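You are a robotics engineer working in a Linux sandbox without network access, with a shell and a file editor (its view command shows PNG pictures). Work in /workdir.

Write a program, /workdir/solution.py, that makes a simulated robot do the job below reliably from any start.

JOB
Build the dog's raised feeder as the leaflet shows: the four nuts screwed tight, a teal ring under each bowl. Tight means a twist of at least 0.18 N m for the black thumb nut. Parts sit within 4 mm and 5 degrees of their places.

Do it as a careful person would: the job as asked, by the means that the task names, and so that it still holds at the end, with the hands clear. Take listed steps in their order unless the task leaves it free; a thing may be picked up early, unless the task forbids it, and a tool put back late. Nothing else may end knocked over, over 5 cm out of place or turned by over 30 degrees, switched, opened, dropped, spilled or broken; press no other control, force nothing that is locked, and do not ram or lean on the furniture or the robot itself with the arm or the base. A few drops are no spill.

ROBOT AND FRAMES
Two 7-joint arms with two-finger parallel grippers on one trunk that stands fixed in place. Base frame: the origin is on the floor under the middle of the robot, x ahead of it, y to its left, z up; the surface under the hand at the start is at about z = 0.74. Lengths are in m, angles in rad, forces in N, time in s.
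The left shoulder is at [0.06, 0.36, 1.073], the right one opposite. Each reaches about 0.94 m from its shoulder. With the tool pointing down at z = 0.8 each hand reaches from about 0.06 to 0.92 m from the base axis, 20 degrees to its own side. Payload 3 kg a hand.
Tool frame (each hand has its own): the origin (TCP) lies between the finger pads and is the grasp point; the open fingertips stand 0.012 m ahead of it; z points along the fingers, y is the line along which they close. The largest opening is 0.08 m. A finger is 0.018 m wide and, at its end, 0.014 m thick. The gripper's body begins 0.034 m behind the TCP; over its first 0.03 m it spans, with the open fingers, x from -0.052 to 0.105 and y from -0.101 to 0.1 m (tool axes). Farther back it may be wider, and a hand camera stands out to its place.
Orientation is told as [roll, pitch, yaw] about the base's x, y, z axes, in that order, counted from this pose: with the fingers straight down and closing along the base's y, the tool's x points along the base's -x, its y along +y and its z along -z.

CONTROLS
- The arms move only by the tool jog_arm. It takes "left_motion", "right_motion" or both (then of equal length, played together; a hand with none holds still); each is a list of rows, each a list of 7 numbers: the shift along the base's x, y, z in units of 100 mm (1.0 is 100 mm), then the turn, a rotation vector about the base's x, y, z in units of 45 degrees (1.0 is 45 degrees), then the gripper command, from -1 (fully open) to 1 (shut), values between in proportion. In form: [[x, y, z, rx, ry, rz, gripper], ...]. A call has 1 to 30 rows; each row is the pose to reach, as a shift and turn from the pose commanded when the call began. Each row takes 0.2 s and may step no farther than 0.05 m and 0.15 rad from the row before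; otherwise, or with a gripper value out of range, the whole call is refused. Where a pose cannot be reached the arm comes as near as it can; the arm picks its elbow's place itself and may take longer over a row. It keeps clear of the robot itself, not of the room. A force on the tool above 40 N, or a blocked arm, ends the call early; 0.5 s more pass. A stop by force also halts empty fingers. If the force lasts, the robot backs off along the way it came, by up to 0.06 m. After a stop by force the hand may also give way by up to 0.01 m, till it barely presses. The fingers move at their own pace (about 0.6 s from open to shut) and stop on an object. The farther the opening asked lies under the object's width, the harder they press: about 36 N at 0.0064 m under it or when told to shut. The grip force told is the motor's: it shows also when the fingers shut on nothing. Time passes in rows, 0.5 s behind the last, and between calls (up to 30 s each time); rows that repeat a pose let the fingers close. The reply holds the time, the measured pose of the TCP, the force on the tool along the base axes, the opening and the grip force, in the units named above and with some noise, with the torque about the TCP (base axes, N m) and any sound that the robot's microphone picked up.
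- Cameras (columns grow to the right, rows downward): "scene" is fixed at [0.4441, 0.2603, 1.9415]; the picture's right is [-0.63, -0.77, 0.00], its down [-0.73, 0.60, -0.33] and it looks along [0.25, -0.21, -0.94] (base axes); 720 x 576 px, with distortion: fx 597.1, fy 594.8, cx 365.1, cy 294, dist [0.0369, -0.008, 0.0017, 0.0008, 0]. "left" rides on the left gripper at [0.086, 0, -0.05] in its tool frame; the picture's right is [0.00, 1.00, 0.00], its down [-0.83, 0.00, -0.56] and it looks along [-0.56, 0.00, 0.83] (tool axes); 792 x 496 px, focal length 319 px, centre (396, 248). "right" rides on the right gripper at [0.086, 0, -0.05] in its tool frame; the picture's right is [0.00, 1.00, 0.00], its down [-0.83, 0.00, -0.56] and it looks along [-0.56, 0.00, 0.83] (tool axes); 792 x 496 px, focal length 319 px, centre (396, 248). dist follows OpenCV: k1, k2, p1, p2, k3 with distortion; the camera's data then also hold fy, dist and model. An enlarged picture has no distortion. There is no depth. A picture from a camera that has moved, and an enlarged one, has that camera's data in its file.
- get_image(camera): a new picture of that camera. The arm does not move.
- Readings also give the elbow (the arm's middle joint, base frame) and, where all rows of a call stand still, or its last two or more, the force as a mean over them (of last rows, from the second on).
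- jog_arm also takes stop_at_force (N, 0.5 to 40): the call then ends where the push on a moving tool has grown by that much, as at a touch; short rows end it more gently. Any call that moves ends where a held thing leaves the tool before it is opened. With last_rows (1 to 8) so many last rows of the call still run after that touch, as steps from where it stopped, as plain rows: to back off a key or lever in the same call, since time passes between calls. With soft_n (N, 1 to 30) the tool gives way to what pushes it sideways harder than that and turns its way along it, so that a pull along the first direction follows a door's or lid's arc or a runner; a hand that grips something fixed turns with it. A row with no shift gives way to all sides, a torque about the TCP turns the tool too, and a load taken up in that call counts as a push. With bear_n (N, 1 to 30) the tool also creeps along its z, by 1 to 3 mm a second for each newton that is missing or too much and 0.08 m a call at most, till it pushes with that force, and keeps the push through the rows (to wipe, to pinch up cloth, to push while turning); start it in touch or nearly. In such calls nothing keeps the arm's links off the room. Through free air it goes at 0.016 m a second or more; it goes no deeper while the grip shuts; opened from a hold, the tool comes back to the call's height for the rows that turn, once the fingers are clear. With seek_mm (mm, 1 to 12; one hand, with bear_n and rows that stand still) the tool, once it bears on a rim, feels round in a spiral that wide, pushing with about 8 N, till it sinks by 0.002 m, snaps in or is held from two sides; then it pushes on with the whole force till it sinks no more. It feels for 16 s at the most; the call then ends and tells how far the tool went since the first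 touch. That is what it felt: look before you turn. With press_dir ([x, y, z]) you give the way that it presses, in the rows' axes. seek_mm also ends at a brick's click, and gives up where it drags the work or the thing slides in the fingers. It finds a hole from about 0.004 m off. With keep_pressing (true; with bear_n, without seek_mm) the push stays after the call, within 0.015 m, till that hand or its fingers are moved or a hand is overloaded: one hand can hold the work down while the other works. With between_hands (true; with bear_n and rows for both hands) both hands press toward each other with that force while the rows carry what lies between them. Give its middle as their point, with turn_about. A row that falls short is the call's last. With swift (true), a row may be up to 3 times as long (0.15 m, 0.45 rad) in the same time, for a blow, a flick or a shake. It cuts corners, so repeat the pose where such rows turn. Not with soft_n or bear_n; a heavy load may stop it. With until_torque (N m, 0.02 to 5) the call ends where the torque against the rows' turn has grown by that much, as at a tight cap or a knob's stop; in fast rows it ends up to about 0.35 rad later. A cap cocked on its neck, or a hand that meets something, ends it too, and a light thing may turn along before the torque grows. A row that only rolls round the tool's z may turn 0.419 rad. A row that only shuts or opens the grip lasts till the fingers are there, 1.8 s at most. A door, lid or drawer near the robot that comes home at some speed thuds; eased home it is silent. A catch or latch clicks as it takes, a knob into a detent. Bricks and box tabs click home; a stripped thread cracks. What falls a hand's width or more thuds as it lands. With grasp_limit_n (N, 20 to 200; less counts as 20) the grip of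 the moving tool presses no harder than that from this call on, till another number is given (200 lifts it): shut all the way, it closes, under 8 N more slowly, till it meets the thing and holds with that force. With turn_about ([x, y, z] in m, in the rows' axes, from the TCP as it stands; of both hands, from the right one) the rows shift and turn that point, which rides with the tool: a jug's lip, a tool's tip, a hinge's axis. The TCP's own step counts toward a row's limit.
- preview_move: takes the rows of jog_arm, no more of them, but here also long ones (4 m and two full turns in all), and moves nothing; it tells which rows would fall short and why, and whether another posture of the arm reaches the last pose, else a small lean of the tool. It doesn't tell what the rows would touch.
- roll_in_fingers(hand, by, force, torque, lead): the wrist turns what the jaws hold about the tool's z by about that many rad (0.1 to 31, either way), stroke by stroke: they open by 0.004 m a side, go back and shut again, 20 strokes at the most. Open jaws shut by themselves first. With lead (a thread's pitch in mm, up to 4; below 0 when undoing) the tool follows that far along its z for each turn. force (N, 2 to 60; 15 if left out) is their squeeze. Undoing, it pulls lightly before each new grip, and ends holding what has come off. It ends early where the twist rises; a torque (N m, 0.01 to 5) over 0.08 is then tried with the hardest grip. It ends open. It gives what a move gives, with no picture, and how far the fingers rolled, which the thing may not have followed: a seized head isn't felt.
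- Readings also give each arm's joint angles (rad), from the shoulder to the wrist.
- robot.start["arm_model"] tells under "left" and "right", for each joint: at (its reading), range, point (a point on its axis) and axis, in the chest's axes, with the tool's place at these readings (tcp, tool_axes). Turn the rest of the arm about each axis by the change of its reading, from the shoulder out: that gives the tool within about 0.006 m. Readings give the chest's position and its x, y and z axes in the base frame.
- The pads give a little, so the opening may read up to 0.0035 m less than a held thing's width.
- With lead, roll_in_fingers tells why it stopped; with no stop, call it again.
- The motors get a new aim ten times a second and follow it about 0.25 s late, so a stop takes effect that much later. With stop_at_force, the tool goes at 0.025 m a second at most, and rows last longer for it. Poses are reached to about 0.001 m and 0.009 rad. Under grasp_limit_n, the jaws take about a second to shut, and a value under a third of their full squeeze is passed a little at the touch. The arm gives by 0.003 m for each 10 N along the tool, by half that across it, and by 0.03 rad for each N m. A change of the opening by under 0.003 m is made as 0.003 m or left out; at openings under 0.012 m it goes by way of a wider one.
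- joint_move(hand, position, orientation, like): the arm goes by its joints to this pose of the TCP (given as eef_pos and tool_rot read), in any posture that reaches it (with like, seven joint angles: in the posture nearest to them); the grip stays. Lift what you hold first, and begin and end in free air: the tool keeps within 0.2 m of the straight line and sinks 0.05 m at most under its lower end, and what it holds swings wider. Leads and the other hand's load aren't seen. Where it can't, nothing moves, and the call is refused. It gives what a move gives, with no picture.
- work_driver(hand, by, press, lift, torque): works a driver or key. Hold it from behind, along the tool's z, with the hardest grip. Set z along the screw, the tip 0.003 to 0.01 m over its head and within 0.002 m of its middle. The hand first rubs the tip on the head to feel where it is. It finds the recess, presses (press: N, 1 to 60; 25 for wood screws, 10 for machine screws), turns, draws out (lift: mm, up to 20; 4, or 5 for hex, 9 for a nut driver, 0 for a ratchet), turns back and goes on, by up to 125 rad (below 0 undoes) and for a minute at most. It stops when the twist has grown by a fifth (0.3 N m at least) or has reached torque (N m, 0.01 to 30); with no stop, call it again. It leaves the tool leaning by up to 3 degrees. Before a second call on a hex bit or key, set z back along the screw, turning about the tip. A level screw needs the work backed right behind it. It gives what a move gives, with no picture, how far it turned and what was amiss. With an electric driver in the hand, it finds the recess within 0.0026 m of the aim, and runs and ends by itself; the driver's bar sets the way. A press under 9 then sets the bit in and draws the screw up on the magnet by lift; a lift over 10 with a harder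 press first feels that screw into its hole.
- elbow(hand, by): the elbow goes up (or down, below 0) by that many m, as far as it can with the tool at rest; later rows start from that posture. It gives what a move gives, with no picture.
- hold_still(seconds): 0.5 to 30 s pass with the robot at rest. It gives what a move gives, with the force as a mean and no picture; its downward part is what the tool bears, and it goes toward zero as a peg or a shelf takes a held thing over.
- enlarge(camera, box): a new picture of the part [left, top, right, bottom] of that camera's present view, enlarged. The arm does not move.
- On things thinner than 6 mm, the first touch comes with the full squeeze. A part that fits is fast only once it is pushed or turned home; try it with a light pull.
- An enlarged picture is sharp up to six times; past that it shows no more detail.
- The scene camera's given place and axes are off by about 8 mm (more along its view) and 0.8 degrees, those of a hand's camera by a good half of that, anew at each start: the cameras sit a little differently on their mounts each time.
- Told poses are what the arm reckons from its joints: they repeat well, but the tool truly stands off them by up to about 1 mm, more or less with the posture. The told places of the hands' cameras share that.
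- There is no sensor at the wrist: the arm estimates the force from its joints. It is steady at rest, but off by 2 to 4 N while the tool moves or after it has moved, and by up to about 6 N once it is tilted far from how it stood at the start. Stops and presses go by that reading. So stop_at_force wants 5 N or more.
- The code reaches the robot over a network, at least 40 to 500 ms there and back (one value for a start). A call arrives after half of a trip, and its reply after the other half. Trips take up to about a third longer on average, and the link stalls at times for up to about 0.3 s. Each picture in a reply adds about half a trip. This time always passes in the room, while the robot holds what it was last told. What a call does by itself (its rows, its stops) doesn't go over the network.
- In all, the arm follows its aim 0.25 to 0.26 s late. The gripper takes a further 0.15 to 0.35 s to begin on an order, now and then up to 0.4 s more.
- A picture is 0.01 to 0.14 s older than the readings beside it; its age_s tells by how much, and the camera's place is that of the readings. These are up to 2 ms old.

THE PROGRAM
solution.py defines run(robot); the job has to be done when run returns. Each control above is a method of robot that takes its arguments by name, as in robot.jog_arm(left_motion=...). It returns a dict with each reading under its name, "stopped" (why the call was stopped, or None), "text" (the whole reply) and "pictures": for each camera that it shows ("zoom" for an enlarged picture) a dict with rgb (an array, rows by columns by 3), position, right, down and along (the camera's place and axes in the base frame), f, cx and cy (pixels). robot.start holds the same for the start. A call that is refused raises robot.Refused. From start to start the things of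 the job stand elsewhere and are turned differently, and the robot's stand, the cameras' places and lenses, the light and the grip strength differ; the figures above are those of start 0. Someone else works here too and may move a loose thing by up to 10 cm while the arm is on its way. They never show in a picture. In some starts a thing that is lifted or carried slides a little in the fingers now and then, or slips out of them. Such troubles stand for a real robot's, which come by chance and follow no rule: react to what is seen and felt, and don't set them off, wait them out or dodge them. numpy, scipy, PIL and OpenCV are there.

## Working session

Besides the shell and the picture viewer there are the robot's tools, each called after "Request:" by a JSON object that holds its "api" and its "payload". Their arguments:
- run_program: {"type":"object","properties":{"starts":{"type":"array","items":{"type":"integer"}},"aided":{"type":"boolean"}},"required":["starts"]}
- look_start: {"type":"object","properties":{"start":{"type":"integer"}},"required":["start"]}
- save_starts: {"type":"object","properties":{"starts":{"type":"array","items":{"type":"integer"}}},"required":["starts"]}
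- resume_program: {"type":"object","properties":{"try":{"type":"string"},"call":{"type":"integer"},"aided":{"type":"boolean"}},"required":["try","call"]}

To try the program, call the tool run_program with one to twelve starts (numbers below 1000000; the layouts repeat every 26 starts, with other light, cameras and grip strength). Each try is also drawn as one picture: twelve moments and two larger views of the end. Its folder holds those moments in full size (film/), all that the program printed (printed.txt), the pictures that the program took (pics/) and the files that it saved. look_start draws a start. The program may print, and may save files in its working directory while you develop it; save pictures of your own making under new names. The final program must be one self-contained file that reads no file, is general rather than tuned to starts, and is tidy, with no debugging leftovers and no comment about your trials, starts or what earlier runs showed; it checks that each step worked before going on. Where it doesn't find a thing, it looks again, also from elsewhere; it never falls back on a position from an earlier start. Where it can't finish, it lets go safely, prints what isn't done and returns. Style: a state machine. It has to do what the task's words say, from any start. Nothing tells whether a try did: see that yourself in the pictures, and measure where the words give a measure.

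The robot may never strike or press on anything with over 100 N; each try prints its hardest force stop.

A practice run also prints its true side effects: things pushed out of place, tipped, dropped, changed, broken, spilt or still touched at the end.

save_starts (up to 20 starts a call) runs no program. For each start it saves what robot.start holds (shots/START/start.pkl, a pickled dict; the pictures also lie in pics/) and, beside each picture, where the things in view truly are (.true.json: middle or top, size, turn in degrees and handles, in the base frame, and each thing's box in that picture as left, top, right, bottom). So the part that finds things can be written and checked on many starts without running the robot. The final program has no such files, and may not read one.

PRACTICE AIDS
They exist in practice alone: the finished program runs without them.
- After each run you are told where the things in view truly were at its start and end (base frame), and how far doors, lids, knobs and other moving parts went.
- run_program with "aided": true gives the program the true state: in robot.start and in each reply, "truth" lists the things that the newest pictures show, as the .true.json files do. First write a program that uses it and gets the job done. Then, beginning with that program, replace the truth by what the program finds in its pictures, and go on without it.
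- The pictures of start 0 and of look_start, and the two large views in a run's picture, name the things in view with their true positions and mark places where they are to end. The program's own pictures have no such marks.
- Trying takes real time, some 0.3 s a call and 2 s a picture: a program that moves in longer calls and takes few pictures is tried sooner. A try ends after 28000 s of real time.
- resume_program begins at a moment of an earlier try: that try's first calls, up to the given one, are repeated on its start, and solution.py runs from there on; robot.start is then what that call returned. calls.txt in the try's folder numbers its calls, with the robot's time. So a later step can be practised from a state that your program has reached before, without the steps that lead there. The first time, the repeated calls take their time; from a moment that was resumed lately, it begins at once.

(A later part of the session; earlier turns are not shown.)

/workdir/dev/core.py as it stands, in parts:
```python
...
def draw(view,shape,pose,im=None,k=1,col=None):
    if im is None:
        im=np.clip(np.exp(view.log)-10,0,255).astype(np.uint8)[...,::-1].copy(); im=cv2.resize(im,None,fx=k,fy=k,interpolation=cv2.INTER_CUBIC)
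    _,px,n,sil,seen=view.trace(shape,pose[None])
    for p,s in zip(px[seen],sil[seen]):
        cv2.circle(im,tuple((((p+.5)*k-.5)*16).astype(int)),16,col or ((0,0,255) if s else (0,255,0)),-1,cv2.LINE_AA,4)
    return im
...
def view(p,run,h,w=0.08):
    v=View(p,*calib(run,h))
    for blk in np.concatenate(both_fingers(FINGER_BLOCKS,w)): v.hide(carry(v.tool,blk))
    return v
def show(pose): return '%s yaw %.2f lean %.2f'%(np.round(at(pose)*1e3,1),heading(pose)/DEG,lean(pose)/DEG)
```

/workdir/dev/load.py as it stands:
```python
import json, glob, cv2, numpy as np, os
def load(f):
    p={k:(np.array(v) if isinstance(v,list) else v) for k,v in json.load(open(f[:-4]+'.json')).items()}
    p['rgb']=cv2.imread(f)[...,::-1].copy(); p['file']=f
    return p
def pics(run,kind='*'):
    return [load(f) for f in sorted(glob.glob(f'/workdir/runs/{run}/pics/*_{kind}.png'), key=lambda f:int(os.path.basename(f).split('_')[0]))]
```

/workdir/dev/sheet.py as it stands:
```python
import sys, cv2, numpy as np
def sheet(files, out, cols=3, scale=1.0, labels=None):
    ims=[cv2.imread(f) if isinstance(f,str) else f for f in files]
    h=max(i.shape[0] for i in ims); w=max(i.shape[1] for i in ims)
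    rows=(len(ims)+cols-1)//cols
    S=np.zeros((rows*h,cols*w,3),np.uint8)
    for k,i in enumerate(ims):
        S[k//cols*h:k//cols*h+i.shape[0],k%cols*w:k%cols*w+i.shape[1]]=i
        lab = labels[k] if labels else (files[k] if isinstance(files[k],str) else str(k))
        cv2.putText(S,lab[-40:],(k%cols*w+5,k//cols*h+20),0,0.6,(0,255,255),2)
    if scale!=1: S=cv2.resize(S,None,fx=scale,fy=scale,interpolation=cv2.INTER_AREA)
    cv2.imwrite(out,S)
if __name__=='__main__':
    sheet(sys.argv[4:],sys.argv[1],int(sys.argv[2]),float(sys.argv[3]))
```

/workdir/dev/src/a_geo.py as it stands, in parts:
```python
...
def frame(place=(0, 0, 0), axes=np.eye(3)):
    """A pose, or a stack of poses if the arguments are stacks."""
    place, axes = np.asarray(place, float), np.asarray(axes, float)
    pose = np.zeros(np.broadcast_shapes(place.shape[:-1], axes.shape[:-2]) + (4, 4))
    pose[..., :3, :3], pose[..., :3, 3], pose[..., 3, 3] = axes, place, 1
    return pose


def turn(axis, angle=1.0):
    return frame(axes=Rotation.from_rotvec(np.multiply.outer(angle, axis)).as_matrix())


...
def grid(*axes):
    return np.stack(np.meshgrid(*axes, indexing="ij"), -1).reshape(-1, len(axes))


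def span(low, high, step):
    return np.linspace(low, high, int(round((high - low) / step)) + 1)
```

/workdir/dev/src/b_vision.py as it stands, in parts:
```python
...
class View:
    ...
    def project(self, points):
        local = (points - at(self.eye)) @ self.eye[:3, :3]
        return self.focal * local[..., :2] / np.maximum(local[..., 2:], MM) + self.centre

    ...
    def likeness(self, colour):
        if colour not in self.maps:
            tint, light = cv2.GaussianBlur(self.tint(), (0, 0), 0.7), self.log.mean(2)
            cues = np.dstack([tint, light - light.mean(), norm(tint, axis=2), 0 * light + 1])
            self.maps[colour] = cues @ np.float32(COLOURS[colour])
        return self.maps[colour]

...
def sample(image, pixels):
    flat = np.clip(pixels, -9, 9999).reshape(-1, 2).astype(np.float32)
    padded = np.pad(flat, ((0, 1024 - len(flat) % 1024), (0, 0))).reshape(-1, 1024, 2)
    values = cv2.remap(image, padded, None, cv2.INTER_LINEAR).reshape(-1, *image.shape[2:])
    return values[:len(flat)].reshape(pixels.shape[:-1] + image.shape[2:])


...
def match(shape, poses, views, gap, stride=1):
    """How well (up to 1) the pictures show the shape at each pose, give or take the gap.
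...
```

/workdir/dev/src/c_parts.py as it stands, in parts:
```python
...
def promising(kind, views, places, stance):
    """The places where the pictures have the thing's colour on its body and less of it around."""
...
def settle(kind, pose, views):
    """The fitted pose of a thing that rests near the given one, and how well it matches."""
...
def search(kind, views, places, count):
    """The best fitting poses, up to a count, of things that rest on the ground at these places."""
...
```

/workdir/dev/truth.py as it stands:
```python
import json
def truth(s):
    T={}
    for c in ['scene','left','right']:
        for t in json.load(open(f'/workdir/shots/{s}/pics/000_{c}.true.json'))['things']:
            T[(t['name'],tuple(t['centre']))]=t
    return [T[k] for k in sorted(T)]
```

```bash
cd /workdir; cat dev/src/c_parts.py; cat dev/core.py; cat dev/t_find.py; cat dev/lib0.py
```

```text
# ---------------------------------------------------------------- the parts

TABLE, BOARD = 0.740, 0.748
BASE_TOP, PLATE_TOP, ROD_TIP = 0.7606, 0.8406, 0.859
RODS = [(-0.07, 0.16), (0.07, 0.16), (-0.07, -0.16), (0.07, -0.16)]
HOLES = [(0, 0.078), (0, -0.078)]
HALF = np.array([0.09, 0.18])


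def tube(shape, outer, inner, low, high):
    for z, up in ((low, -1), (high, 1)):
        shape.rim(outer, z, 1, up).lid(inner, outer, z)
    return shape.barrel(outer, low, high)


def leg_shape():
    shape = tube(Shape("white"), 14.05 * MM, 0, -34.3 * MM, 34.3 * MM)
    return shape.rim(4.5 * MM, 35 * MM, 0, 1).rim(4.5 * MM, -35 * MM, 0, -1)


def nut_shape():
    shape = Shape("black", spacing=1.5 * MM)
    tube(shape, 14 * MM, 0, -4.3 * MM, 9.3 * MM)
    shape.rim(8.9 * MM, -9.8 * MM, 1, -1).barrel(8.9 * MM, -9.8 * MM, -4.3 * MM)
    return shape.rim(4.1 * MM, 10 * MM, 0, 1).rim(4.1 * MM, -10 * MM, 0, -1)


def ring_shape():
    shape = Shape("teal", [0.063 * way for way in (X, Y, -X, -Y)], 6 * MM)
    tube(shape, 69.9 * MM, 59 * MM, 5.6 * MM, 7.1 * MM)
    shape.rim(61.7 * MM, -7.3 * MM, 1, -1).lid(59 * MM, 61.7 * MM, -7.3 * MM)
    return shape.rim(59 * MM, 7.1 * MM, -1, 1).rim(59 * MM, -7.3 * MM, -1, -1)


def bowl_shape():
    shape = Shape("grey", [0.062 * way + 0.024 * Z for way in (X, Y, -X, -Y)], 5 * MM)
    return shape.rim(67.2 * MM, 23.8 * MM, 0, 1).rim(56 * MM, 23.8 * MM, 0, 1)


def base_shape():
    marks = [(x, 0.8 * y, 0) for x, y in RODS] + [(*hole, 0) for hole in HOLES]
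    return Shape("bamboo", marks, 5 * MM).slab(HALF, -16.7 * MM, 0)


def plate_shape():
    shape = Shape("bamboo", [(0, 0, 0)] + [(x, 0.85 * y, 0) for x, y in RODS], 5 * MM)
    shape.slab(HALF - 0.2 * MM, -9.8 * MM, 0)
    for hole in HOLES:
        shape.rim(63.7 * MM, 0, -1, 1, hole).rim(63.7 * MM, -9.8 * MM, -1, -1, hole)
        shape.lid(63.7 * MM, 90 * MM, 0, hole)
    for rod in RODS:
        shape.rim(4.65 * MM, 0, 0, 1, rod)
    return shape


def rod_shape():
    """The end of a rod, from the middle of its tip."""
    shape = Shape(spacing=0.8 * MM).barrel(3.9 * MM, -16 * MM, -1.5 * MM)
    return shape.rim(2.9 * MM, 0, 0, 1).rim(3.9 * MM, -1.2 * MM, 1, 1).lid(0, 2.9 * MM, 0)


@dataclass(eq=False)
class Kind:
    name: str
    count: int
    shape: Shape
    body: np.ndarray     # corners of a hull round it
    stances: np.ndarray  # the poses in which it can rest on level ground at the origin
    step: float          # of the search grid
    sure: float          # the match that counts as found


def drum(radius, low, high):
    angles = span(0, 330, 30) * DEG
    return np.array([(radius * np.cos(a), radius * np.sin(a), z) for a in angles for z in (low, high)])


def lying(yaws):
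    return frame(13.5 * MM * Z) @ turn(Z, yaws * DEG) @ turn(Y, 90 * DEG)


SLAB = grid([-HALF[0], HALF[0]], [-HALF[1], HALF[1]], [-10 * MM, 0])
BASE = Kind("base", 1, base_shape(), SLAB, frame((BASE_TOP - TABLE) * Z) @ turn(Z, span(-24, 24, 3) * DEG),
            7 * MM, 0.5)
PLATE = Kind("top", 1, plate_shape(), SLAB, frame(28 * MM * Z) @ turn(Z, span(-87, 90, 3) * DEG), 7 * MM, 0.55)
LEG = Kind("leg", 4, leg_shape(), drum(14 * MM, -35 * MM, 35 * MM),
           np.r_[frame([35 * MM * Z]), lying(span(0, 165, 15))], 4 * MM, 0.5)
NUT = Kind("nut", 4, nut_shape(), drum(14 * MM, -10 * MM, 10 * MM),
           np.r_[frame(10 * MM * Z) @ turn(X, np.array([0, np.pi])), lying(span(0, 330, 30))], 3 * MM, 0.5)
RING = Kind("ring", 2, ring_shape(), drum(70 * MM, -7 * MM, 7 * MM), frame([9 * MM * Z]), 4 * MM, 0.5)
BOWL = Kind("bowl", 2, bowl_shape(), np.r_[drum(68 * MM, 22 * MM, 24 * MM), drum(46 * MM, -24 * MM, 0)],
            frame([27 * MM * Z]), 3 * MM, 0.55)


def promising(kind, views, places, stance):
    """The places where the pictures have the thing's colour on its body and less of it around."""
    def colour(spots):
        total, seen = 0, 0
        for view in views:
            pixels = view.project(spots)
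            clear = sample(view.clear, pixels) > 0.9
            total = total + clear * np.tanh(sample(view.likeness(kind.shape.colour), pixels))
            seen = seen + clear
        return np.where(seen > 0, total / np.maximum(seen, 1), np.nan)

    marks, misses = carry(stance, kind.shape.marks), np.zeros(len(places))
    for mark in marks:
        value = colour(places + mark)
        misses += np.where(np.isnan(value), 0.4, value < 0)
        places, misses = (values[misses <= len(marks) / 3] for values in (places, misses))
    limit = 4000 if stance[2, 2] > 0.9 else 600
    if len(marks) == 1 and len(places) > limit:
        around = np.nan_to_num([colour(places + marks[0] + way) for way in drum(24 * MM, 0, 0)[::4]])
        places = places[np.argsort(around.mean(0) - colour(places + marks[0]))[:limit]]
    return frame(places) @ stance


def settle(kind, pose, views):
    """The fitted pose of a thing that rests near the given one, and how well it matches."""
    large = kind.body.max() > 0.05
    tilt = 0.3 * DEG if kind is BASE else 3 * DEG
    freedom = [10 * MM, 10 * MM, 2 * MM if kind is BASE else 6 * MM, tilt, tilt, 8 * DEG]
    reaches = [9, 7, 5, 3, 2, 1, 1] if large else [4, 3, 2, 1.2, 0.8]
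    pose, found = fit(kind.shape, pose, views, freedom, MM * np.array(reaches))
    return pose, match(kind.shape, pose[None], views, 1.5 * MM)[0] * (0.7 + 0.3 * found)


def search(kind, views, places, count):
    """The best fitting poses, up to a count, of things that rest on the ground at these places."""
    poses = np.concatenate([promising(kind, views, places, stance) for stance in kind.stances])
    if len(poses) > 1000:
        rough = match(kind.shape, poses, views, kind.step, len(kind.shape.edges) // 30 | 1)
        poses = poses[np.argsort(-rough)[:1000]]
    scores = match(kind.shape, poses, views, 0.7 * kind.step, 3) + 0.05 * (poses[:, 2, 2] > 0.9)
    fitted = []
    while len(fitted) < 3 * count + 3 and len(poses) and scores.max() > 0.25:
        best = poses[scores.argmax()]
        pose, score = settle(kind, best, views)
        fitted.append((pose, score + 0.05 * (pose[2, 2] > 0.9)))
        alike = (norm(at(poses) - at(best), axis=1) < 4 * kind.step) & (poses[:, :3, 2] @ best[:3, 2] > 0.3)
        scores[alike] = 0
    chosen, apart = [], 1.7 * kind.body[:, 0].max()
    for pose, score in sorted(fitted, key=lambda item: -item[1]):
        if score > kind.sure and all(norm(at(pose) - at(other)) > apart for other, _ in chosen):
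            chosen.append((pose, score))
    return chosen[:count]
import glob
exec(''.join(open(f).read() for f in sorted(glob.glob('/workdir/dev/src/[a-c]_*.py'))))
from load import load, pics
from sheet import sheet
def draw(view,shape,pose,im=None,k=1,col=None):
    if im is None:
        im=np.clip(np.exp(view.log)-10,0,255).astype(np.uint8)[...,::-1].copy(); im=cv2.resize(im,None,fx=k,fy=k,interpolation=cv2.INTER_CUBIC)
    _,px,n,sil,seen=view.trace(shape,pose[None])
    for p,s in zip(px[seen],sil[seen]):
        cv2.circle(im,tuple((((p+.5)*k-.5)*16).astype(int)),16,col or ((0,0,255) if s else (0,255,0)),-1,cv2.LINE_AA,4)
    return im
def delta(m):
    d=inv(MOUNT)@m; return np.r_[at(d)*1e3,Rotation.from_matrix(d[:3,:3]).as_rotvec()/DEG]
import pickle, functools
def cast_of(v):
    P=np.concatenate(both_fingers(MM*grid([9],span(11.5,13,0.5),span(-4,7,1)),0.08)); return np.median(sample(v.tint(),v.project(carry(v.tool,P))),0)
@functools.cache
def calib(run,h,first=0):
    v=View(pics(run if run[:3]>"010" else "005_start"+run.split("start")[1],h)[0]); m,_=find_mount([v],0.08)
    zs=[View(p) for p in pics(run,'zoom')] if run.startswith('011') else []
    if zs:
        zs=zs[:2] if h=='left' else zs[2:4]
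        for z in zs: z.tool=v.tool
        m,f=find_mount(zs+[v],0.08,m)
    v.eye=v.tool@m
    return m,cast_of(v)
def view(p,run,h,w=0.08):
    v=View(p,*calib(run,h))
    for blk in np.concatenate(both_fingers(FINGER_BLOCKS,w)): v.hide(carry(v.tool,blk))
    return v
def show(pose): return '%s yaw %.2f lean %.2f'%(np.round(at(pose)*1e3,1),heading(pose)/DEG,lean(pose)/DEG)
from core import *
import time, sys
from truth import truth
NAMES={BASE:'feeder base',PLATE:'feeder top',LEG:'white leg',NUT:'black thumb nut',RING:'teal ring',BOWL:'small steel bowl'}
for s in (31,37,40,46):
    run=f'011_start{s}'; T=truth(s%26)
    V=[view(p,run,h) for h in HANDS for p in pics(run,h)[0:3]]
    taken=[]
    for kind in (BASE,PLATE,RING,BOWL,LEG,NUT):
        t=time.time(); sure=kind.sure; kind.sure=0.2
        places=grid(span(.53,1.0,kind.step),span(-.6,.75,kind.step),[0.74 if kind is BASE else 0.744])
        for k2,p2 in taken:
            loc=carry(inv(p2),places)
            places=places[(abs(loc[:,:2])>HALF).any(1)] if k2 in (BASE,PLATE) else places[norm(places[:,:2]-at(p2)[:2],axis=1)>k2.body[:,0].max()+.008]
        F=search(kind,V,places,kind.count+1); kind.sure=sure
        tr=[np.array(x['centre']) for x in T if x['name']==NAMES[kind]]
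        o=[]
        for pose,sc in F:
            d=min(tr,key=lambda c:norm((c-at(pose))[:2])); e=(at(pose)-d)*1e3
            o.append('%.2f %s L%d'%(sc,np.round(e).astype(int) if norm(e[:2])<12 else 'FALSE'+str(at(pose).round(2)),lean(pose)/DEG))
        print(s,kind.name,'%.1fs'%(time.time()-t),' | '.join(o))
        if kind is not RING: taken+=[(kind,p) for p,_ in F[:kind.count]]
        if kind in (LEG,BOWL):
            for pose,sc in F[:kind.count]:
                for v in V: v.hide(carry(pose,kind.body))
import numpy as np, cv2, pickle
from scipy.spatial.transform import Rotation as Rot
R0=np.diag([-1.,1,-1])
def rv(v): return Rot.from_rotvec(v).as_matrix()
def Rz(a): return rv([0,0,a])
def Ry(a): return rv([0,a,0])
def tool(yaw=0,tilt=0):
    "yaw about vertical, tilt>0: fingers point forward"
    return Rz(yaw)@Ry(-tilt)@R0
D=np.radians
class Bot:
    def __init__(s,robot):
        s.r=robot; s.st=dict(robot.start); s.g={h:1-2*robot.start[h+'_width']/0.08 for h in('left','right')}; s.log=[]
        for h in s.g: s.g[h]=float(np.clip(s.g[h],-1,1))
    def up(s,r):
        s.st.update(r); return r
    def pose(s,h):
        return np.array(s.st[h+'_eef_pos']), Rot.from_euler('xyz',s.st[h+'_tool_rot']).as_matrix()@R0
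    def move(s,h,p=None,R=None,g=None,step=0.04,rstep=0.12,hold=0,**kw):
        p0,Ra=s.pose(h)
        p=p0 if p is None else np.array(p,float); R=Ra if R is None else R
        if g is not None: s.g[h]=g
        d=p-p0; w=Rot.from_matrix(R@Ra.T).as_rotvec()
        n=max(1,int(np.ceil(max(np.linalg.norm(d)/step,np.linalg.norm(w)/rstep))))
        k0=0
        while k0<n:
            m=min(30-hold,n-k0)
            rows=[[*(d*k/n*10),*(w*k/n/(np.pi/4)),s.g[h]] for k in range(1,m+1)]
            k0+=m
            if k0==n: rows+=[rows[-1]]*hold
            r=s.up(s.r.jog_arm(**{h+'_motion':[[float(x) for x in row] for row in rows]},**kw))
            if r['stopped']: print('stopped',r['stopped']); break
        return r
    def show(s,h,tag=''):
        st=s.st
        print(tag,'t',st['clock'],h,st[h+'_eef_pos'],st[h+'_tool_rot'],'F',st[h+'_contact_force'],'T',st[h+'_torque'][2],'w',st[h+'_width'],st[h+'_gripper_force'],*(('q',np.round(st[h+'_joint angles'],1)) if 'q' in tag else ()))
        std=('clock','left_','right_','chest',"left joints allow","right joints allow")
        for l in st['text'].split('\n'):
            if not l.startswith(std): print('     |',l)
    def pic(s,h):
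        return s.r.get_image(camera=h)['pictures'][h]
    def cam(s,h):
        p,R=s.pose(h)
        return dict(position=p+R@[0.086,0,-0.05],right=R@[0,1,0],down=R@[-0.8263,0,-0.5632],along=R@[-0.5632,0,0.8263],f=318.7,cx=396,cy=248)
    def zoom(s,h,P,mag=6):
        c=s.cam(h); u,v=proj(c,P)
        w,hh=792/mag/2,496/mag/2
        u=np.clip(u,w,792-w); v=np.clip(v,hh,496-hh)
        return s.r.enlarge(camera=h,box=[int(u-w),int(v-hh),int(u-w)+int(2*w),int(v-hh)+int(2*hh)])['pictures']['zoom']
    def things(s,name):
        return [t for t in s.st['truth'] if t['name']==name]
def proj(c,P):
    d=np.asarray(P,float)-c['position']; z=d@c['along']
    return np.stack([c['cx']+c['f']*(d@c['right'])/z,c['cy']+c['f']*(d@c['down'])/z],-1)
def view_pose(P,dist,R):
    "TCP position that puts P on the camera's axis at dist"
    return np.array(P)-R@np.array([-0.5632,0,0.8263])*dist-R@np.array([0.086,0,-0.05])
def near(b,name,p):
    return min(b.things(name),key=lambda t:np.linalg.norm(np.array(t['centre'])-p))
def tt(b,name,p):
    t=near(b,name,p); print('   ',name,t['centre'],'yaw',t['yaw'],'tilt',t['tilt']); return np.array(t['centre'])
```

View /workdir/start0/pics/000_scene.png

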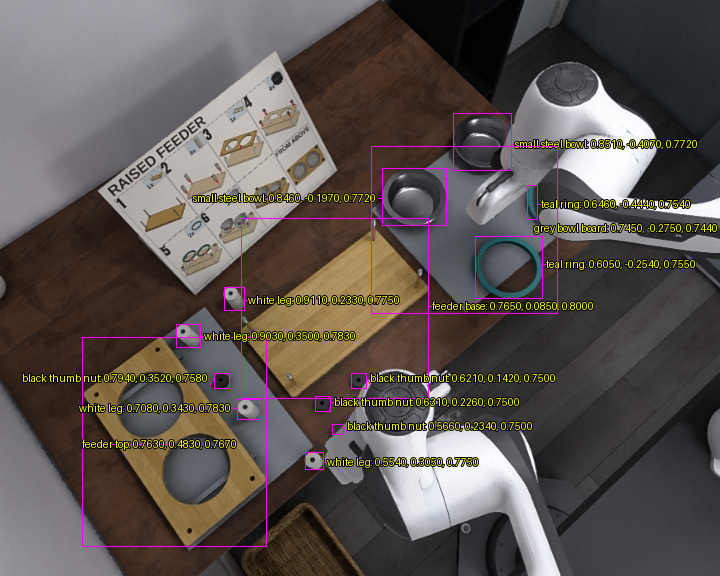

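```bash
cd /workdir; cat dev/truth.py dev/load.py; python3 - <<'E'
import sys; sys.path.insert(0,'dev')
from truth import truth
import numpy as np
for s in range(26):
    T=truth(s)
    def f(n): return ' '.join('(%d,%d%s)'%(round(t['centre'][0]*1e3),round(t['centre'][1]*1e3),'' if abs(t.get('tilt',0))<3 else ' t%d'%t['tilt']) for t in T if t['name']==n)
    b=[t for t in T if t['name']=='feeder base'][0]; p=[t for t in T if t['name']=='feeder top'][0]
    print(s,'B',f('feeder base'),'y%.0f'%b['yaw'],'P',f('feeder top'),'y%.0f'%p['yaw'],'L',f('white leg'),'N',f('black thumb nut'),'R',f('teal ring'),'W',f('small steel bowl'))
print(truth(0))
E
```

```text
import json
def truth(s):
    T={}
    for c in ['scene','left','right']:
        for t in json.load(open(f'/workdir/shots/{s}/pics/000_{c}.true.json'))['things']:
            T[(t['name'],tuple(t['centre']))]=t
    return [T[k] for k in sorted(T)]
import json, glob, cv2, numpy as np, os
def load(f):
    p={k:(np.array(v) if isinstance(v,list) else v) for k,v in json.load(open(f[:-4]+'.json')).items()}
    p['rgb']=cv2.imread(f)[...,::-1].copy(); p['file']=f
    return p
def pics(run,kind='*'):
    return [load(f) for f in sorted(glob.glob(f'/workdir/runs/{run}/pics/*_{kind}.png'), key=lambda f:int(os.path.basename(f).split('_')[0]))]
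0 B (765,85) y-90 P (763,483) y0 L (554,305) (708,343) (903,350) (911,233) N (566,234) (621,142) (631,226) (794,352) R (605,-254) (646,-444 t6) W (846,-197) (851,-407)
1 B (765,85) y-90 P (763,483) y0 L (740,353) (813,350) (858,315) (903,350) N (556,90) (593,347) (608,177) (622,249) R (622,-456 t5) (650,-215) W (821,-355) (872,-199)
2 B (765,35) y-90 P (763,433) y0 L (589,118) (596,304) (621,184) (903,300) N (605,6) (609,66) (643,300) (709,305) R (637,-438) (671,-264) W (872,-271) (879,-496)
3 B (765,135) y-90 P (763,533) y0 L (720,405) (768,365) (903,400) (940,341) N (568,310) (576,258) (631,306) (934,221) R (642,-393 t6) (665,-182) W (827,-311) (876,-154)
4 B (765,85) y-90 P (746,489) y-1 L (651,370) (809,349) (882,352) (930,240) N (560,241) (621,219) (629,139) (635,-21) R (667,-353) (667,-197) W (823,-197) (870,-405)
5 B (765,135) y-90 P (763,533) y0 L (583,160) (768,399) (903,400) (951,229) N (550,434) (568,358 t9) (598,310) (634,160) R (613,-376 t5) (667,-147) W (840,-376) (845,-161)
6 B (765,85) y-90 P (762,495) y-1 L (587,256) (610,112) (626,368) (901,361) N (582,306) (604,200) (628,17) (929,220) R (611,-403 t6) (667,-197) W (823,-197) (889,-375)
7 B (765,85) y-90 P (763,483) y0 L (554,251) (623,210) (813,350) (903,350) N (554,187) (590,126) (632,267) (639,118) R (605,-404 t6) (661,-201) W (804,-431) (843,-192)
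8 B (765,85) y-90 P (763,483) y0 L (705,355) (810,351) (858,315) (903,350) N (590,161) (607,246) (634,74) (928,244) R (637,-409 t7) (667,-197) W (823,-197) (883,-395)
9 B (765,85) y-90 P (754,494) y3 L (626,234) (766,326) (856,330) (900,367) N (570,110) (572,253) (579,339) (623,89) R (642,-214) (655,-413) W (823,-197) (896,-351)
10 B (765,85) y-90 P (753,498) y4 L (622,258) (860,337) (902,375) (937,320) N (586,99) (604,365) (629,172) (672,369) R (608,-400 t6) (665,-206) W (829,-418) (854,-200)
11 B (765,85) y-90 P (763,483) y0 L (799,345) (858,315) (903,350) (948,188) N (552,300 t90) (586,252) (615,202) (620,71) R (634,-413 t6) (667,-197) W (843,-180) (857,-408)
12 B (765,185) y-90 P (763,583) y0 L (589,437) (622,333) (722,457) (881,452) N (591,178) (591,270) (609,116) (941,289) R (621,-305 t6) (667,-97) W (819,-312) (823,-97)
13 B (765,85) y-90 P (763,483) y0 L (630,232) (706,346) (813,350) (903,350) N (558,355) (560,75) (597,169) (652,355) R (630,-216) (648,-400) W (823,-197) (852,-394)
14 B (815,85) y-90 P (813,483) y0 L (628,79) (818,356) (863,350) (953,350) N (607,317) (659,163) (693,350) (751,359) R (669,-210) (698,-415) W (873,-197) (896,-442 t10)
15 B (765,85) y-90 P (763,483) y0 L (582,170) (620,115) (903,350) (932,302) N (557,325) (591,238) (643,350) (723,350) R (631,-371) (667,-197) W (823,-197) (862,-416)
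16 B (765,135) y-90 P (763,533) y0 L (611,269) (768,365) (903,400) (943,294) N (557,381) (572,106) (626,193) (642,124) R (620,-184) (621,-386 t5) W (824,-346) (874,-144)
17 B (765,85) y-90 P (763,483) y0 L (571,263) (626,209) (903,350) (954,248) N (573,83) (592,134) (630,85) (844,356) R (612,-370) (649,-183) W (823,-197) (872,-409)
18 B (765,35) y-90 P (766,448) y0 L (751,307) (816,314) (906,314) (948,281) N (579,138) (595,185) (624,47) (632,113) R (667,-403) (667,-247) W (823,-247) (830,-435)
19 B (765,85) y-90 P (763,483) y0 L (602,238) (626,131) (890,348) (916,241) N (543,126) (549,302 t90) (600,81) (792,356) R (613,-434 t5) (613,-228) W (818,-397) (823,-197)
20 B (765,185) y-90 P (759,587) y0 L (549,355 t90) (600,326) (900,455) (944,308) N (593,443) (605,240) (668,468) (925,256) R (667,-253) (667,-97) W (823,-136) (858,-341 t10)
21 B (765,85) y-90 P (763,483) y0 L (618,305) (701,345) (768,315) (903,350) N (555,292) (600,83) (609,151) (609,230) R (665,-432 t7) (675,-245) W (853,-199) (877,-406)
22 B (765,85) y-90 P (763,483) y0 L (740,349) (813,350) (915,360) (933,301) N (601,247) (607,156) (637,91) (643,350) R (650,-384) (667,-197) W (831,-262) (832,-440 t10)
23 B (765,185) y-90 P (775,588) y-1 L (552,150) (628,328) (823,455) (913,453) N (556,448) (598,211) (636,458) (733,456) R (656,-279) (656,-123) W (834,-118) (844,-322)
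24 B (765,85) y-90 P (774,498) y-2 L (772,330) (843,351) (909,359) (944,225) N (563,99) (614,211) (618,76) (626,359) R (604,-414 t5) (667,-197) W (812,-405) (850,-194)
25 B (765,85) y-90 P (740,502) y-1 L (621,104) (787,368) (875,379) (923,242) N (585,375) (616,194) (623,253) (918,323) R (634,-439 t5) (667,-197) W (823,-197) (842,-386)
[{'name': 'black thumb nut', 'centre': [0.566, 0.234, 0.75], 'size': [0.028, 0.027, 0.02], 'yaw': 178.0, 'tilt': 0, 'foot_top_z': [0.74, 0.76]}, {'name': 'black thumb nut', 'centre': [0.621, 0.142, 0.75], 'size': [0.028, 0.027, 0.02], 'yaw': 121.0, 'tilt': 0, 'foot_top_z': [0.74, 0.76], 'box': [730, 81, 774, 114]}, {'name': 'black thumb nut', 'centre': [0.631, 0.226, 0.75], 'size': [0.028, 0.027, 0.02], 'yaw': 25.0, 'tilt': 0, 'foot_top_z': [0.74, 0.76]}, {'name': 'black thumb nut', 'centre': [0.794, 0.352, 0.758], 'size': [0.028, 0.027, 0.02], 'yaw': -176.0, 'tilt': 0, 'foot_top_z': [0.748, 0.768]}, {'name': 'feeder base', 'centre': [0.765, 0.085, 0.8], 'size': [0.36, 0.18, 0.119], 'yaw': -90.0, 'tilt': 0, 'foot_top_z': [0.74, 0.859], 'box': [482, 148, 792, 324]}, {'name': 'feeder top', 'centre': [0.763, 0.483, 0.767], 'size': [0.36, 0.18, 0.01], 'yaw': 0.0, 'tilt': 0, 'foot_top_z': [0.762, 0.772]}, {'name': 'grey bowl board', 'centre': [0.745, -0.275, 0.744], 'size': [0.31, 0.31, 0.008], 'yaw': -90.0, 'tilt': 0, 'foot_top_z': [0.74, 0.748], 'box': [182, 59, 498, 296]}, {'name': 'small steel bowl', 'centre': [0.846, -0.197, 0.772], 'size': [0.136, 0.136, 0.049], 'yaw': -1.0, 'tilt': 0, 'foot_top_z': [0.748, 0.797], 'box': [361, 242, 466, 327]}, {'name': 'small steel bowl', 'centre': [0.851, -0.407, 0.772], 'size': [0.136, 0.136, 0.049], 'yaw': 162.0, 'tilt': 0, 'foot_top_z': [0.748, 0.797], 'box': [197, 245, 305, 329]}, {'name': 'teal ring',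 'centre': [0.605, -0.254, 0.755], 'size': [0.14, 0.14, 0.015], 'yaw': 96.0, 'tilt': 0, 'foot_top_z': [0.748, 0.763], 'box': [286, 0, 434, 152]}, {'name': 'teal ring', 'centre': [0.646, -0.444, 0.754], 'size': [0.14, 0.14, 0.015], 'yaw': -67.0, 'tilt': 6, 'foot_top_z': [0.737, 0.771], 'box': [107, 43, 246, 187]}, {'name': 'white leg', 'centre': [0.554, 0.305, 0.775], 'size': [0.028, 0.027, 0.07], 'yaw': -89.0, 'tilt': 0, 'foot_top_z': [0.74, 0.81]}, {'name': 'white leg', 'centre': [0.708, 0.343, 0.783], 'size': [0.028, 0.027, 0.07], 'yaw': -98.0, 'tilt': 0, 'foot_top_z': [0.748, 0.818]}, {'name': 'white leg', 'centre': [0.903, 0.35, 0.783], 'size': [0.028, 0.027, 0.07], 'yaw': -180.0, 'tilt': 0, 'foot_top_z': [0.748, 0.818], 'box': [755, 291, 792, 330]}, {'name': 'white leg', 'centre': [0.911, 0.233, 0.775], 'size': [0.028, 0.027, 0.07], 'yaw': 175.0, 'tilt': 0, 'foot_top_z': [0.74, 0.81], 'box': [674, 292, 732, 340]}]
```

```bash
cd /workdir/dev; cat > t_dbg.py <<'E'
from core import *
from truth import truth
for s,P in ((31,(0.634,0.16)),(40,(0.659,0.163))):
    run=f'011_start{s}'; T=truth(s%26)
    V=[view(p,run,h) for h in HANDS for p in pics(run,h)[0:3]]
    kind=NUT
    places=grid(span(.53,1.0,kind.step),span(-.6,.75,kind.step),[0.744])
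    for st in kind.stances[:2]:
        poses=promising(kind,V,places,st)
        d=norm(at(poses)[:,:2]-P,axis=1); print(s,len(poses),'nearest',np.sort(d)[:3],'rank',np.argsort(d)[:3])
    poses = np.concatenate([promising(kind, V, places, stance) for stance in kind.stances])
    rough = match(kind.shape, poses, V, kind.step, len(kind.shape.edges) // 30 | 1)
    o=np.argsort(-rough); d=norm(at(poses[o])[:,:2]-P,axis=1)
    print(' first within 4mm', np.flatnonzero(d<.004)[:5], rough[o][np.flatnonzero(d<.004)[:5]], rough[o][[0,100,1000]])
    for v in V:
        px=v.project(np.array([[*P,.75]])); print('   ',px.round(),sample(v.clear,px),sample(v.likeness('black'),px))
E
python3 t_dbg.py
```

```text
31 4000 nearest [0.00126643 0.00214566 0.00243169] rank [ 96 150 200]
31 600 nearest [0.00126643 0.00214566 0.00243169] rank [ 96 150 200]
 first within 4mm [1 2 4 5 6] [0.77884461 0.77722115 0.77694605 0.77638699 0.7671636 ] [0.79386319 0.5308734  0.41702588]
    [[301. 212.]] [1.] [0.5492519]
    [[138. 141.]] [1.] [0.5182247]
    [[405. 138.]] [1.] [1.5067284]
    [[648. 195.]] [1.] [0.6289492]
    [[644. 141.]] [1.] [0.67595136]
    [[907. 142.]] [0.] [0.]
40 4000 nearest [0.00103683 0.00201867 0.00289776] rank [261 213 109]
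40 600 nearest [0.00103683 0.00201867 0.00289776] rank [261 213 109]
 first within 4mm [1 3 6 8 9] [0.84875318 0.83820255 0.79901513 0.76193727 0.75858111] [0.85205693 0.56160863 0.45366591]
    [[317. 249.]] [1.] [0.725196]
    [[139. 158.]] [1.] [0.7328934]
    [[402. 158.]] [1.] [1.1469313]
    [[664. 178.]] [1.] [0.7424304]
    [[645. 155.]] [1.] [0.7751099]
    [[913. 159.]] [0.] [0.]
```

```bash
cd /workdir/dev; cat > t_dbg.py <<'E'
from core import *
from truth import truth
import core
for s,P in ((31,(0.634,0.16)),(40,(0.659,0.163))):
    run=f'011_start{s}'; T=truth(s%26)
    V=[view(p,run,h) for h in HANDS for p in pics(run,h)[0:3]]
    kind=NUT
    places=grid(span(.53,1.0,kind.step),span(-.6,.75,kind.step),[0.744])
    old=core.settle
    def st(kind,pose,views):
        r=old(kind,pose,views); print('   ',show(pose),'->',show(r[0]),'%.2f'%r[1]); return r
    core.settle=st
    F=search(kind,V,places,4)
    core.settle=old
    for p,sc in F: print(show(p),sc)
E
python3 t_dbg.py; python3 t_find.py
```

```text
    [565.9 357.  754. ] yaw 0.00 lean 0.00 -> [567.3 357.8 750.8] yaw -0.04 lean 7.00 0.74
    [631.8 159.  754. ] yaw 0.00 lean 0.00 -> [633.9 160.3 750.6] yaw 0.00 lean 0.93 0.84
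    [598.9 309.  754. ] yaw 0.00 lean 0.00 -> [597.7 309.4 750.5] yaw -0.02 lean 1.11 0.82
    [598.9 309.  754. ] yaw 0.00 lean 180.00 -> [597.6 309.3 755.6] yaw -0.01 lean 178.54 0.61
    [634.8 159.  754. ] yaw 0.00 lean 180.00 -> [634.1 160.1 755.9] yaw -0.00 lean 178.82 0.65
    [568.9 360.  754. ] yaw 0.00 lean 180.00 -> [567.2 358.6 754.6] yaw 0.36 lean 174.82 0.52
    [631.8 165.  757.5] yaw -60.00 lean 90.00 -> [632.  162.5 753.8] yaw -56.70 lean 87.87 0.57
    [634.8 159.  757.5] yaw 120.00 lean 90.00 -> [635.4 158.  753.1] yaw -57.26 lean 91.67 0.59
    [895.2 429.  754. ] yaw 0.00 lean 0.00 -> [893.8 427.  756.2] yaw -0.10 lean 2.75 0.42
    [ 916.2 -477.   754. ] yaw 0.00 lean 0.00 -> [ 914.9 -478.3  753.3] yaw -0.03 lean 1.56 0.39
    [ 658.7 -390.   754. ] yaw 0.00 lean 0.00 -> [ 656.1 -390.9  751.6] yaw 0.03 lean 1.21 0.34
    [ 784.5 -390.   754. ] yaw 0.00 lean 0.00 -> [ 786.7 -392.4  749.7] yaw 0.02 lean 0.47 0.38
    [823.4 588.  757.5] yaw -60.00 lean 90.00 -> [824.1 588.9 755.2] yaw -68.38 lean 87.78 0.36
    [598.9 306.  757.5] yaw 120.00 lean 90.00 -> [599.1 306.3 752.8] yaw -77.78 lean 90.21 0.49
    [883.2 570.  754. ] yaw 0.00 lean 0.00 -> [886.9 571.2 752.6] yaw 0.18 lean 3.26 0.37
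[633.9 160.3 750.6] yaw 0.00 lean 0.93 0.8908873766375386
[597.7 309.4 750.5] yaw -0.02 lean 1.11 0.8650361509775736
[567.3 357.8 750.8] yaw -0.04 lean 7.00 0.7889742260789432
    [754.5 360.  754. ] yaw 0.00 lean 0.00 -> [753.3 359.6 756.9] yaw -0.01 lean 2.40 0.83
    [694.6 351.  754. ] yaw 0.00 lean 0.00 -> [694.8 350.4 757. ] yaw -0.01 lean 1.48 0.80
    [661.7 162.  754. ] yaw 0.00 lean 0.00 -> [661.4 163.4 749.1] yaw 0.02 lean 1.80 0.84
    [661.7 165.  754. ] yaw 0.00 lean 180.00 -> [661.1 163.3 754.3] yaw -0.06 lean 177.90 0.68
    [694.6 348.  757.5] yaw 90.00 lean 90.00 -> [694.9 347.1 759.9] yaw 92.25 lean 88.69 0.56
    [697.6 348.  757.5] yaw 180.00 lean 90.00 -> [697.4 350.4 759.7] yaw -175.93 lean 83.77 0.66
    [946.1 378.  754. ] yaw 0.00 lean 0.00 -> [943.9 376.6 755.8] yaw -0.01 lean 4.05 0.45
    [700.6 348.  754. ] yaw 0.00 lean 180.00 -> [697.2 348.7 758.7] yaw 0.98 lean 168.64 0.59
    [616.8 318.  754. ] yaw 0.00 lean 0.00 -> [615.1 318.7 755.7] yaw 0.07 lean 1.24 0.38
    [694.6 348.  757.5] yaw 0.00 lean 90.00 -> [692.8 350.3 759.4] yaw -173.96 lean 93.47 0.61
    [946.1 381.  757.5] yaw -30.00 lean 90.00 -> [945.6 378.7 757.9] yaw 145.47 lean 94.81 0.45
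    [658.7 168.  757.5] yaw -60.00 lean 90.00 -> [659.8 166.  752. ] yaw -60.14 lean 89.70 0.62
    [946.1 381.  757.5] yaw -120.00 lean 90.00 -> [944.7 380.  759.6] yaw 61.37 lean 92.39 0.42
    [661.7 159.  757.5] yaw 120.00 lean 90.00 -> [662.5 161.3 751.4] yaw 119.31 lean 87.80 0.63
    [661.7 165.  757.5] yaw -150.00 lean 90.00 -> [663.9 164.9 751.3] yaw -160.20 lean 83.64 0.66
[661.4 163.4 749.1] yaw 0.02 lean 1.80 0.8874658751015947
[753.3 359.6 756.9] yaw -0.01 lean 2.40 0.8828203570825001
[694.8 350.4 757. ] yaw -0.01 lean 1.48 0.848805561689573
[943.9 376.6 755.8] yaw -0.01 lean 4.05 0.5018390954101163
31 base 3.2s 0.86 [ -1   0 -38] L0 | 0.35 FALSE[0.76 0.31 0.76] L0
31 top 3.2s 0.85 [ 1 -1  4] L0 | 0.49 FALSE[0.61 0.53 0.77] L0
31 ring 0.4s 1.01 [0 2 0] L5 | 0.91 [0 1 1] L0
31 bowl 2.3s 0.92 [0 2 1] L0 | 0.90 [-1  1  1] L0
31 leg 3.0s 0.99 [0 0 0] L0 | 0.81 [ 1 -1 -1] L0 | 0.80 [-3 -2  2] L1 | 0.75 [ 0 -1  0] L0 | 0.39 FALSE[0.97 0.23 0.75] L85
31 nut 3.1s 0.89 [0 0 1] L0 | 0.87 [ 0 -1  1] L1 | 0.79 [-1  0  0] L7 | 0.52 FALSE[ 0.84 -0.48  0.75] L96 | 0.50 FALSE[0.91 0.43 0.76] L89
37 base 3.4s 0.79 [ -2  -1 -39] L0 | 0.33 FALSE[0.76 0.26 0.76] L0
37 top 3.6s 0.93 [ 1 -1  4] L0
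37 ring 0.4s 0.99 [-1 -2  1] L6 | 0.94 [-1 -1  1] L0
37 bowl 2.6s 0.94 [-1  0  1] L0 | 0.91 [-1 -1  0] L0
37 leg 3.1s 0.81 [ 0 -1  0] L0 | 0.72 [-1 -1  0] L1 | 0.71 [-3 -1  1] L0 | 0.47 [ 6 -3 -2] L6 | 0.38 FALSE[ 0.76 -0.14  0.75] L89
37 nut 3.3s 0.88 [ 0 -1  0] L1 | 0.88 [ 0 -1  0] L1 | 0.84 [ 0 -1  0] L2 | 0.58 FALSE[0.91 0.38 0.76] L1 | 0.57 [-3 -1 -2] L3
40 base 3.2s 0.80 [  2  -1 -40] L0 | 0.33 FALSE[0.82 0.26 0.76] L0
40 top 3.4s 0.85 [1 0 5] L0
40 ring 0.4s 1.00 [ 1 -1  0] L0 | 0.97 [ 1 -1  0] L0
40 bowl 2.4s 0.91 [ 2 -1  0] L0 | 0.91 [ 2 -1 -1] L8
40 leg 3.4s 1.00 [2 0 0] L0 | 0.81 [3 0 0] L0 | 0.80 [ 3  0 -1] L0 | 0.58 [ 3  1 -1] L0 | 0.42 FALSE[ 0.68 -0.13  0.75] L88
40 nut 3.5s 0.89 [ 2  0 -1] L1 | 0.88 [ 2  1 -1] L2 | 0.85 [ 2  0 -1] L1 | 0.50 FALSE[0.82 0.38 0.76] L90 | 0.43 [8 2 6] L1
46 base 2.9s 0.91 [ -1   1 -39] L0 | 0.36 FALSE[0.76 0.37 0.76] L0
46 top 2.9s 0.97 [1 0 4] L0 | 0.53 FALSE[0.6  0.59 0.77] L0
46 ring 0.5s 0.95 [0 2 0] L0 | 0.95 [-1  1  1] L0
46 bowl 2.3s 0.87 [-2  2  1] L0 | 0.80 [-1  1  1] L7
46 leg 2.9s 1.03 [0 0 0] L0 | 0.95 [-1  1  0] L90 | 0.73 [1 0 0] L0 | 0.73 [-4  0  2] L0 | 0.40 FALSE[ 0.6  -0.04  0.78] L2
46 nut 3.0s 0.98 [-3  0  2] L0 | 0.93 [-1  1  1] L1 | 0.88 [0 0 0] L1 | 0.81 [0 1 0] L1 | 0.49 FALSE[0.91 0.48 0.76] L87
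```

```bash
cd /workdir/dev; cat > t_dbg.py <<'E'
from core import *
from truth import truth
tiles=[]
for s,P,kind,st in ((31,(0.550,0.434,.75),NUT,0),(40,(0.607,0.317,.75),NUT,0),(37,(0.552,0.300,.7535),NUT,1),(37,(.858,.315,.783),LEG,0)):
    run=f'011_start{s}'; T=truth(s%26)
    V=[view(p,run,h) for h in HANDS for p in pics(run,h)[0:3]]
    pose=frame(P)
    p2,sc=settle(kind,pose,V); print(s,show(p2),sc)
    row=[]
    for v in V[:5]:
        px=v.project(np.array([P]))[0]; print('   ',px.round(),sample(v.clear,px[None]),match(kind.shape,p2[None],[v],1.5*MM))
        im=np.clip(v.rgb-10,0,255).astype(np.uint8)[...,::-1]
        im=cv2.copyMakeBorder(im,400,400,400,400,0); x,y=(np.clip(px,-300,[1100,800])+400).astype(int)
        row.append(cv2.resize(im[y-40:y+40,x-40:x+40],(200,200),interpolation=cv2.INTER_CUBIC))
    tiles.append(np.hstack(row))
cv2.imwrite('s1.png',np.vstack(tiles))
E
python3 t_dbg.py
```

```text
31 [550.5 433.7 748.5] yaw -0.01 lean 1.13 0.4510690316334233
    [569. 133.] [1.] [0.44701402]
    [378.  55.] [1.] [0.2952675]
    [673.  51.] [1.] [0.93796198]
    [920. 127.] [0.] [0.]
    [944.  52.] [0.] [0.]
40 [608.9 317.  749.2] yaw -0.04 lean 3.88 0.42696396456909047
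    [431. 216.] [1.] [0.74653221]
    [267. 108.] [1.] [0.38782995]
    [545. 108.] [1.] [0.31220126]
    [827. 134.] [0.] [0.]
    [807. 106.] [0.] [0.31963699]
37 [549.9 299.3 749.2] yaw -0.15 lean 4.08 0.5512141149575839
    [452. 167.] [1.] [0.84952797]
    [251.  45.] [1.] [0.45388255]
    [550.  45.] [1.] [0.61931014]
    [942.  80.] [0.] [0.]
    [798.  56.] [0.] [0.51080324]
37 [857.1 314.4 783.1] yaw 0.01 lean 1.50 0.6657221084422895
    [446. 349.] [1.] [0.78070911]
    [295. 313.] [1.] [0.73854133]
    [525. 315.] [1.] [0.88653966]
    [781. 317.] [1.] [0.53641112]
    [717. 317.] [1.] [0.57367907]
```

View /workdir/dev/s1.png

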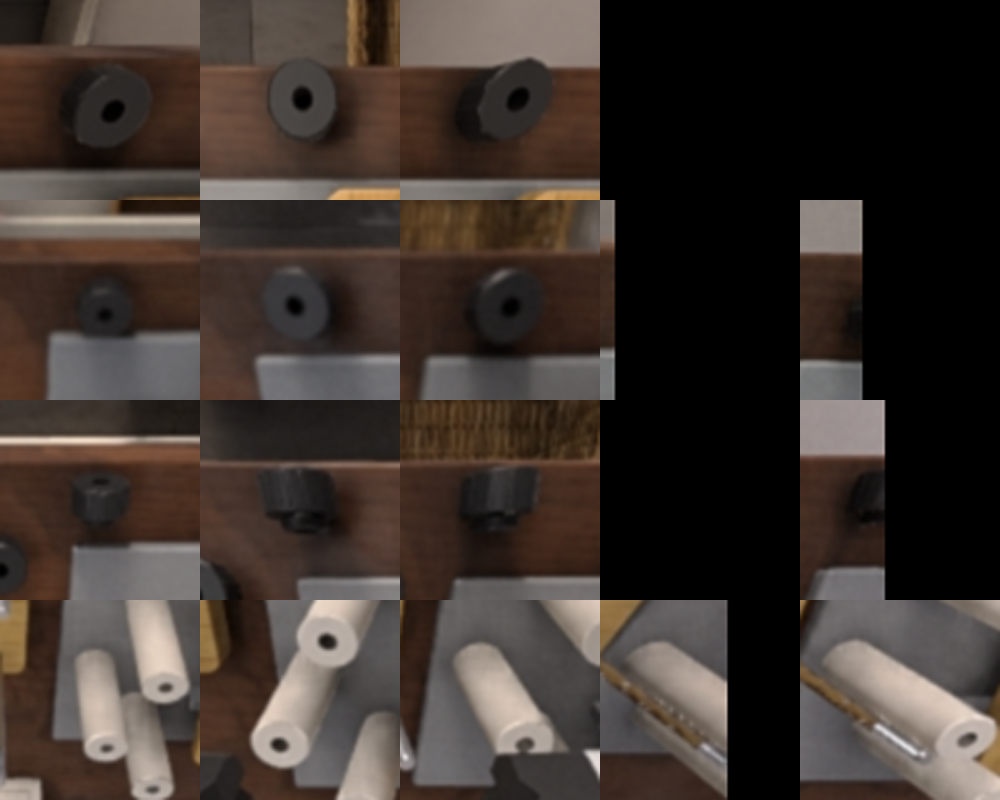

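```bash
cd /workdir/dev; cat > t_dbg.py <<'E'
from core import *
from truth import truth
tiles=[]
for s,P,kind,st in ((31,(0.550,0.434,.75),NUT,0),(40,(0.607,0.317,.75),NUT,0),(37,(0.552,0.300,.7535),NUT,1)):
    run=f'011_start{s}'; T=truth(s%26)
    V=[view(p,run,h) for h in HANDS for p in pics(run,h)[0:3]]
    pose=frame(P)@(turn(Y,-90*DEG) if st else np.eye(4))
    p2,sc=settle(kind,pose,V); print(s,show(p2),sc,V[0].cast)
    row=[]
    for v in V[:3]:
        px=v.project(np.array([P]))[0]; print('   ',px.round(),match(kind.shape,p2[None],[v],1.5*MM),match(kind.shape,p2[None],[v],3*MM))
        im=draw(v,kind.shape,p2,k=4)
        im=cv2.copyMakeBorder(im,400,400,400,400,0); x,y=(px*4+400).astype(int)
        row.append(im[y-90:y+90,x-90:x+90])
        L=cv2.resize(np.clip(v.likeness('black')*100+128,0,255).astype(np.uint8),None,fx=4,fy=4); L=cv2.copyMakeBorder(cv2.cvtColor(L,cv2.COLOR_GRAY2BGR),400,400,400,400,0)
        row.append(L[y-90:y+90,x-90:x+90])
    tiles.append(np.hstack(row))
cv2.imwrite('s1.png',np.vstack(tiles))
E
python3 t_dbg.py
```

```text
31 [550.5 433.7 748.5] yaw -0.01 lean 1.13 0.4510690316334233 [ 0.05935602 -0.06594736]
    [569. 133.] [0.44701402] [0.4954893]
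    [378.  55.] [0.2952675] [0.31196865]
    [673.  51.] [0.93796198] [0.93802268]
40 [608.9 317.  749.2] yaw -0.04 lean 3.88 0.42696396456909047 [ 0.00338846 -0.00527511]
    [431. 216.] [0.74653221] [0.77504801]
    [267. 108.] [0.38782995] [0.42955581]
    [545. 108.] [0.31220126] [0.34275519]
37 [552.  298.7 752.7] yaw 3.64 lean 89.12 0.6897416920209734 [ 0.02057433 -0.01050353]
    [452. 167.] [0.74575284] [0.77066934]
    [251.  45.] [0.80054465] [0.82074448]
    [550.  45.] [0.76371331] [0.76802293]
```

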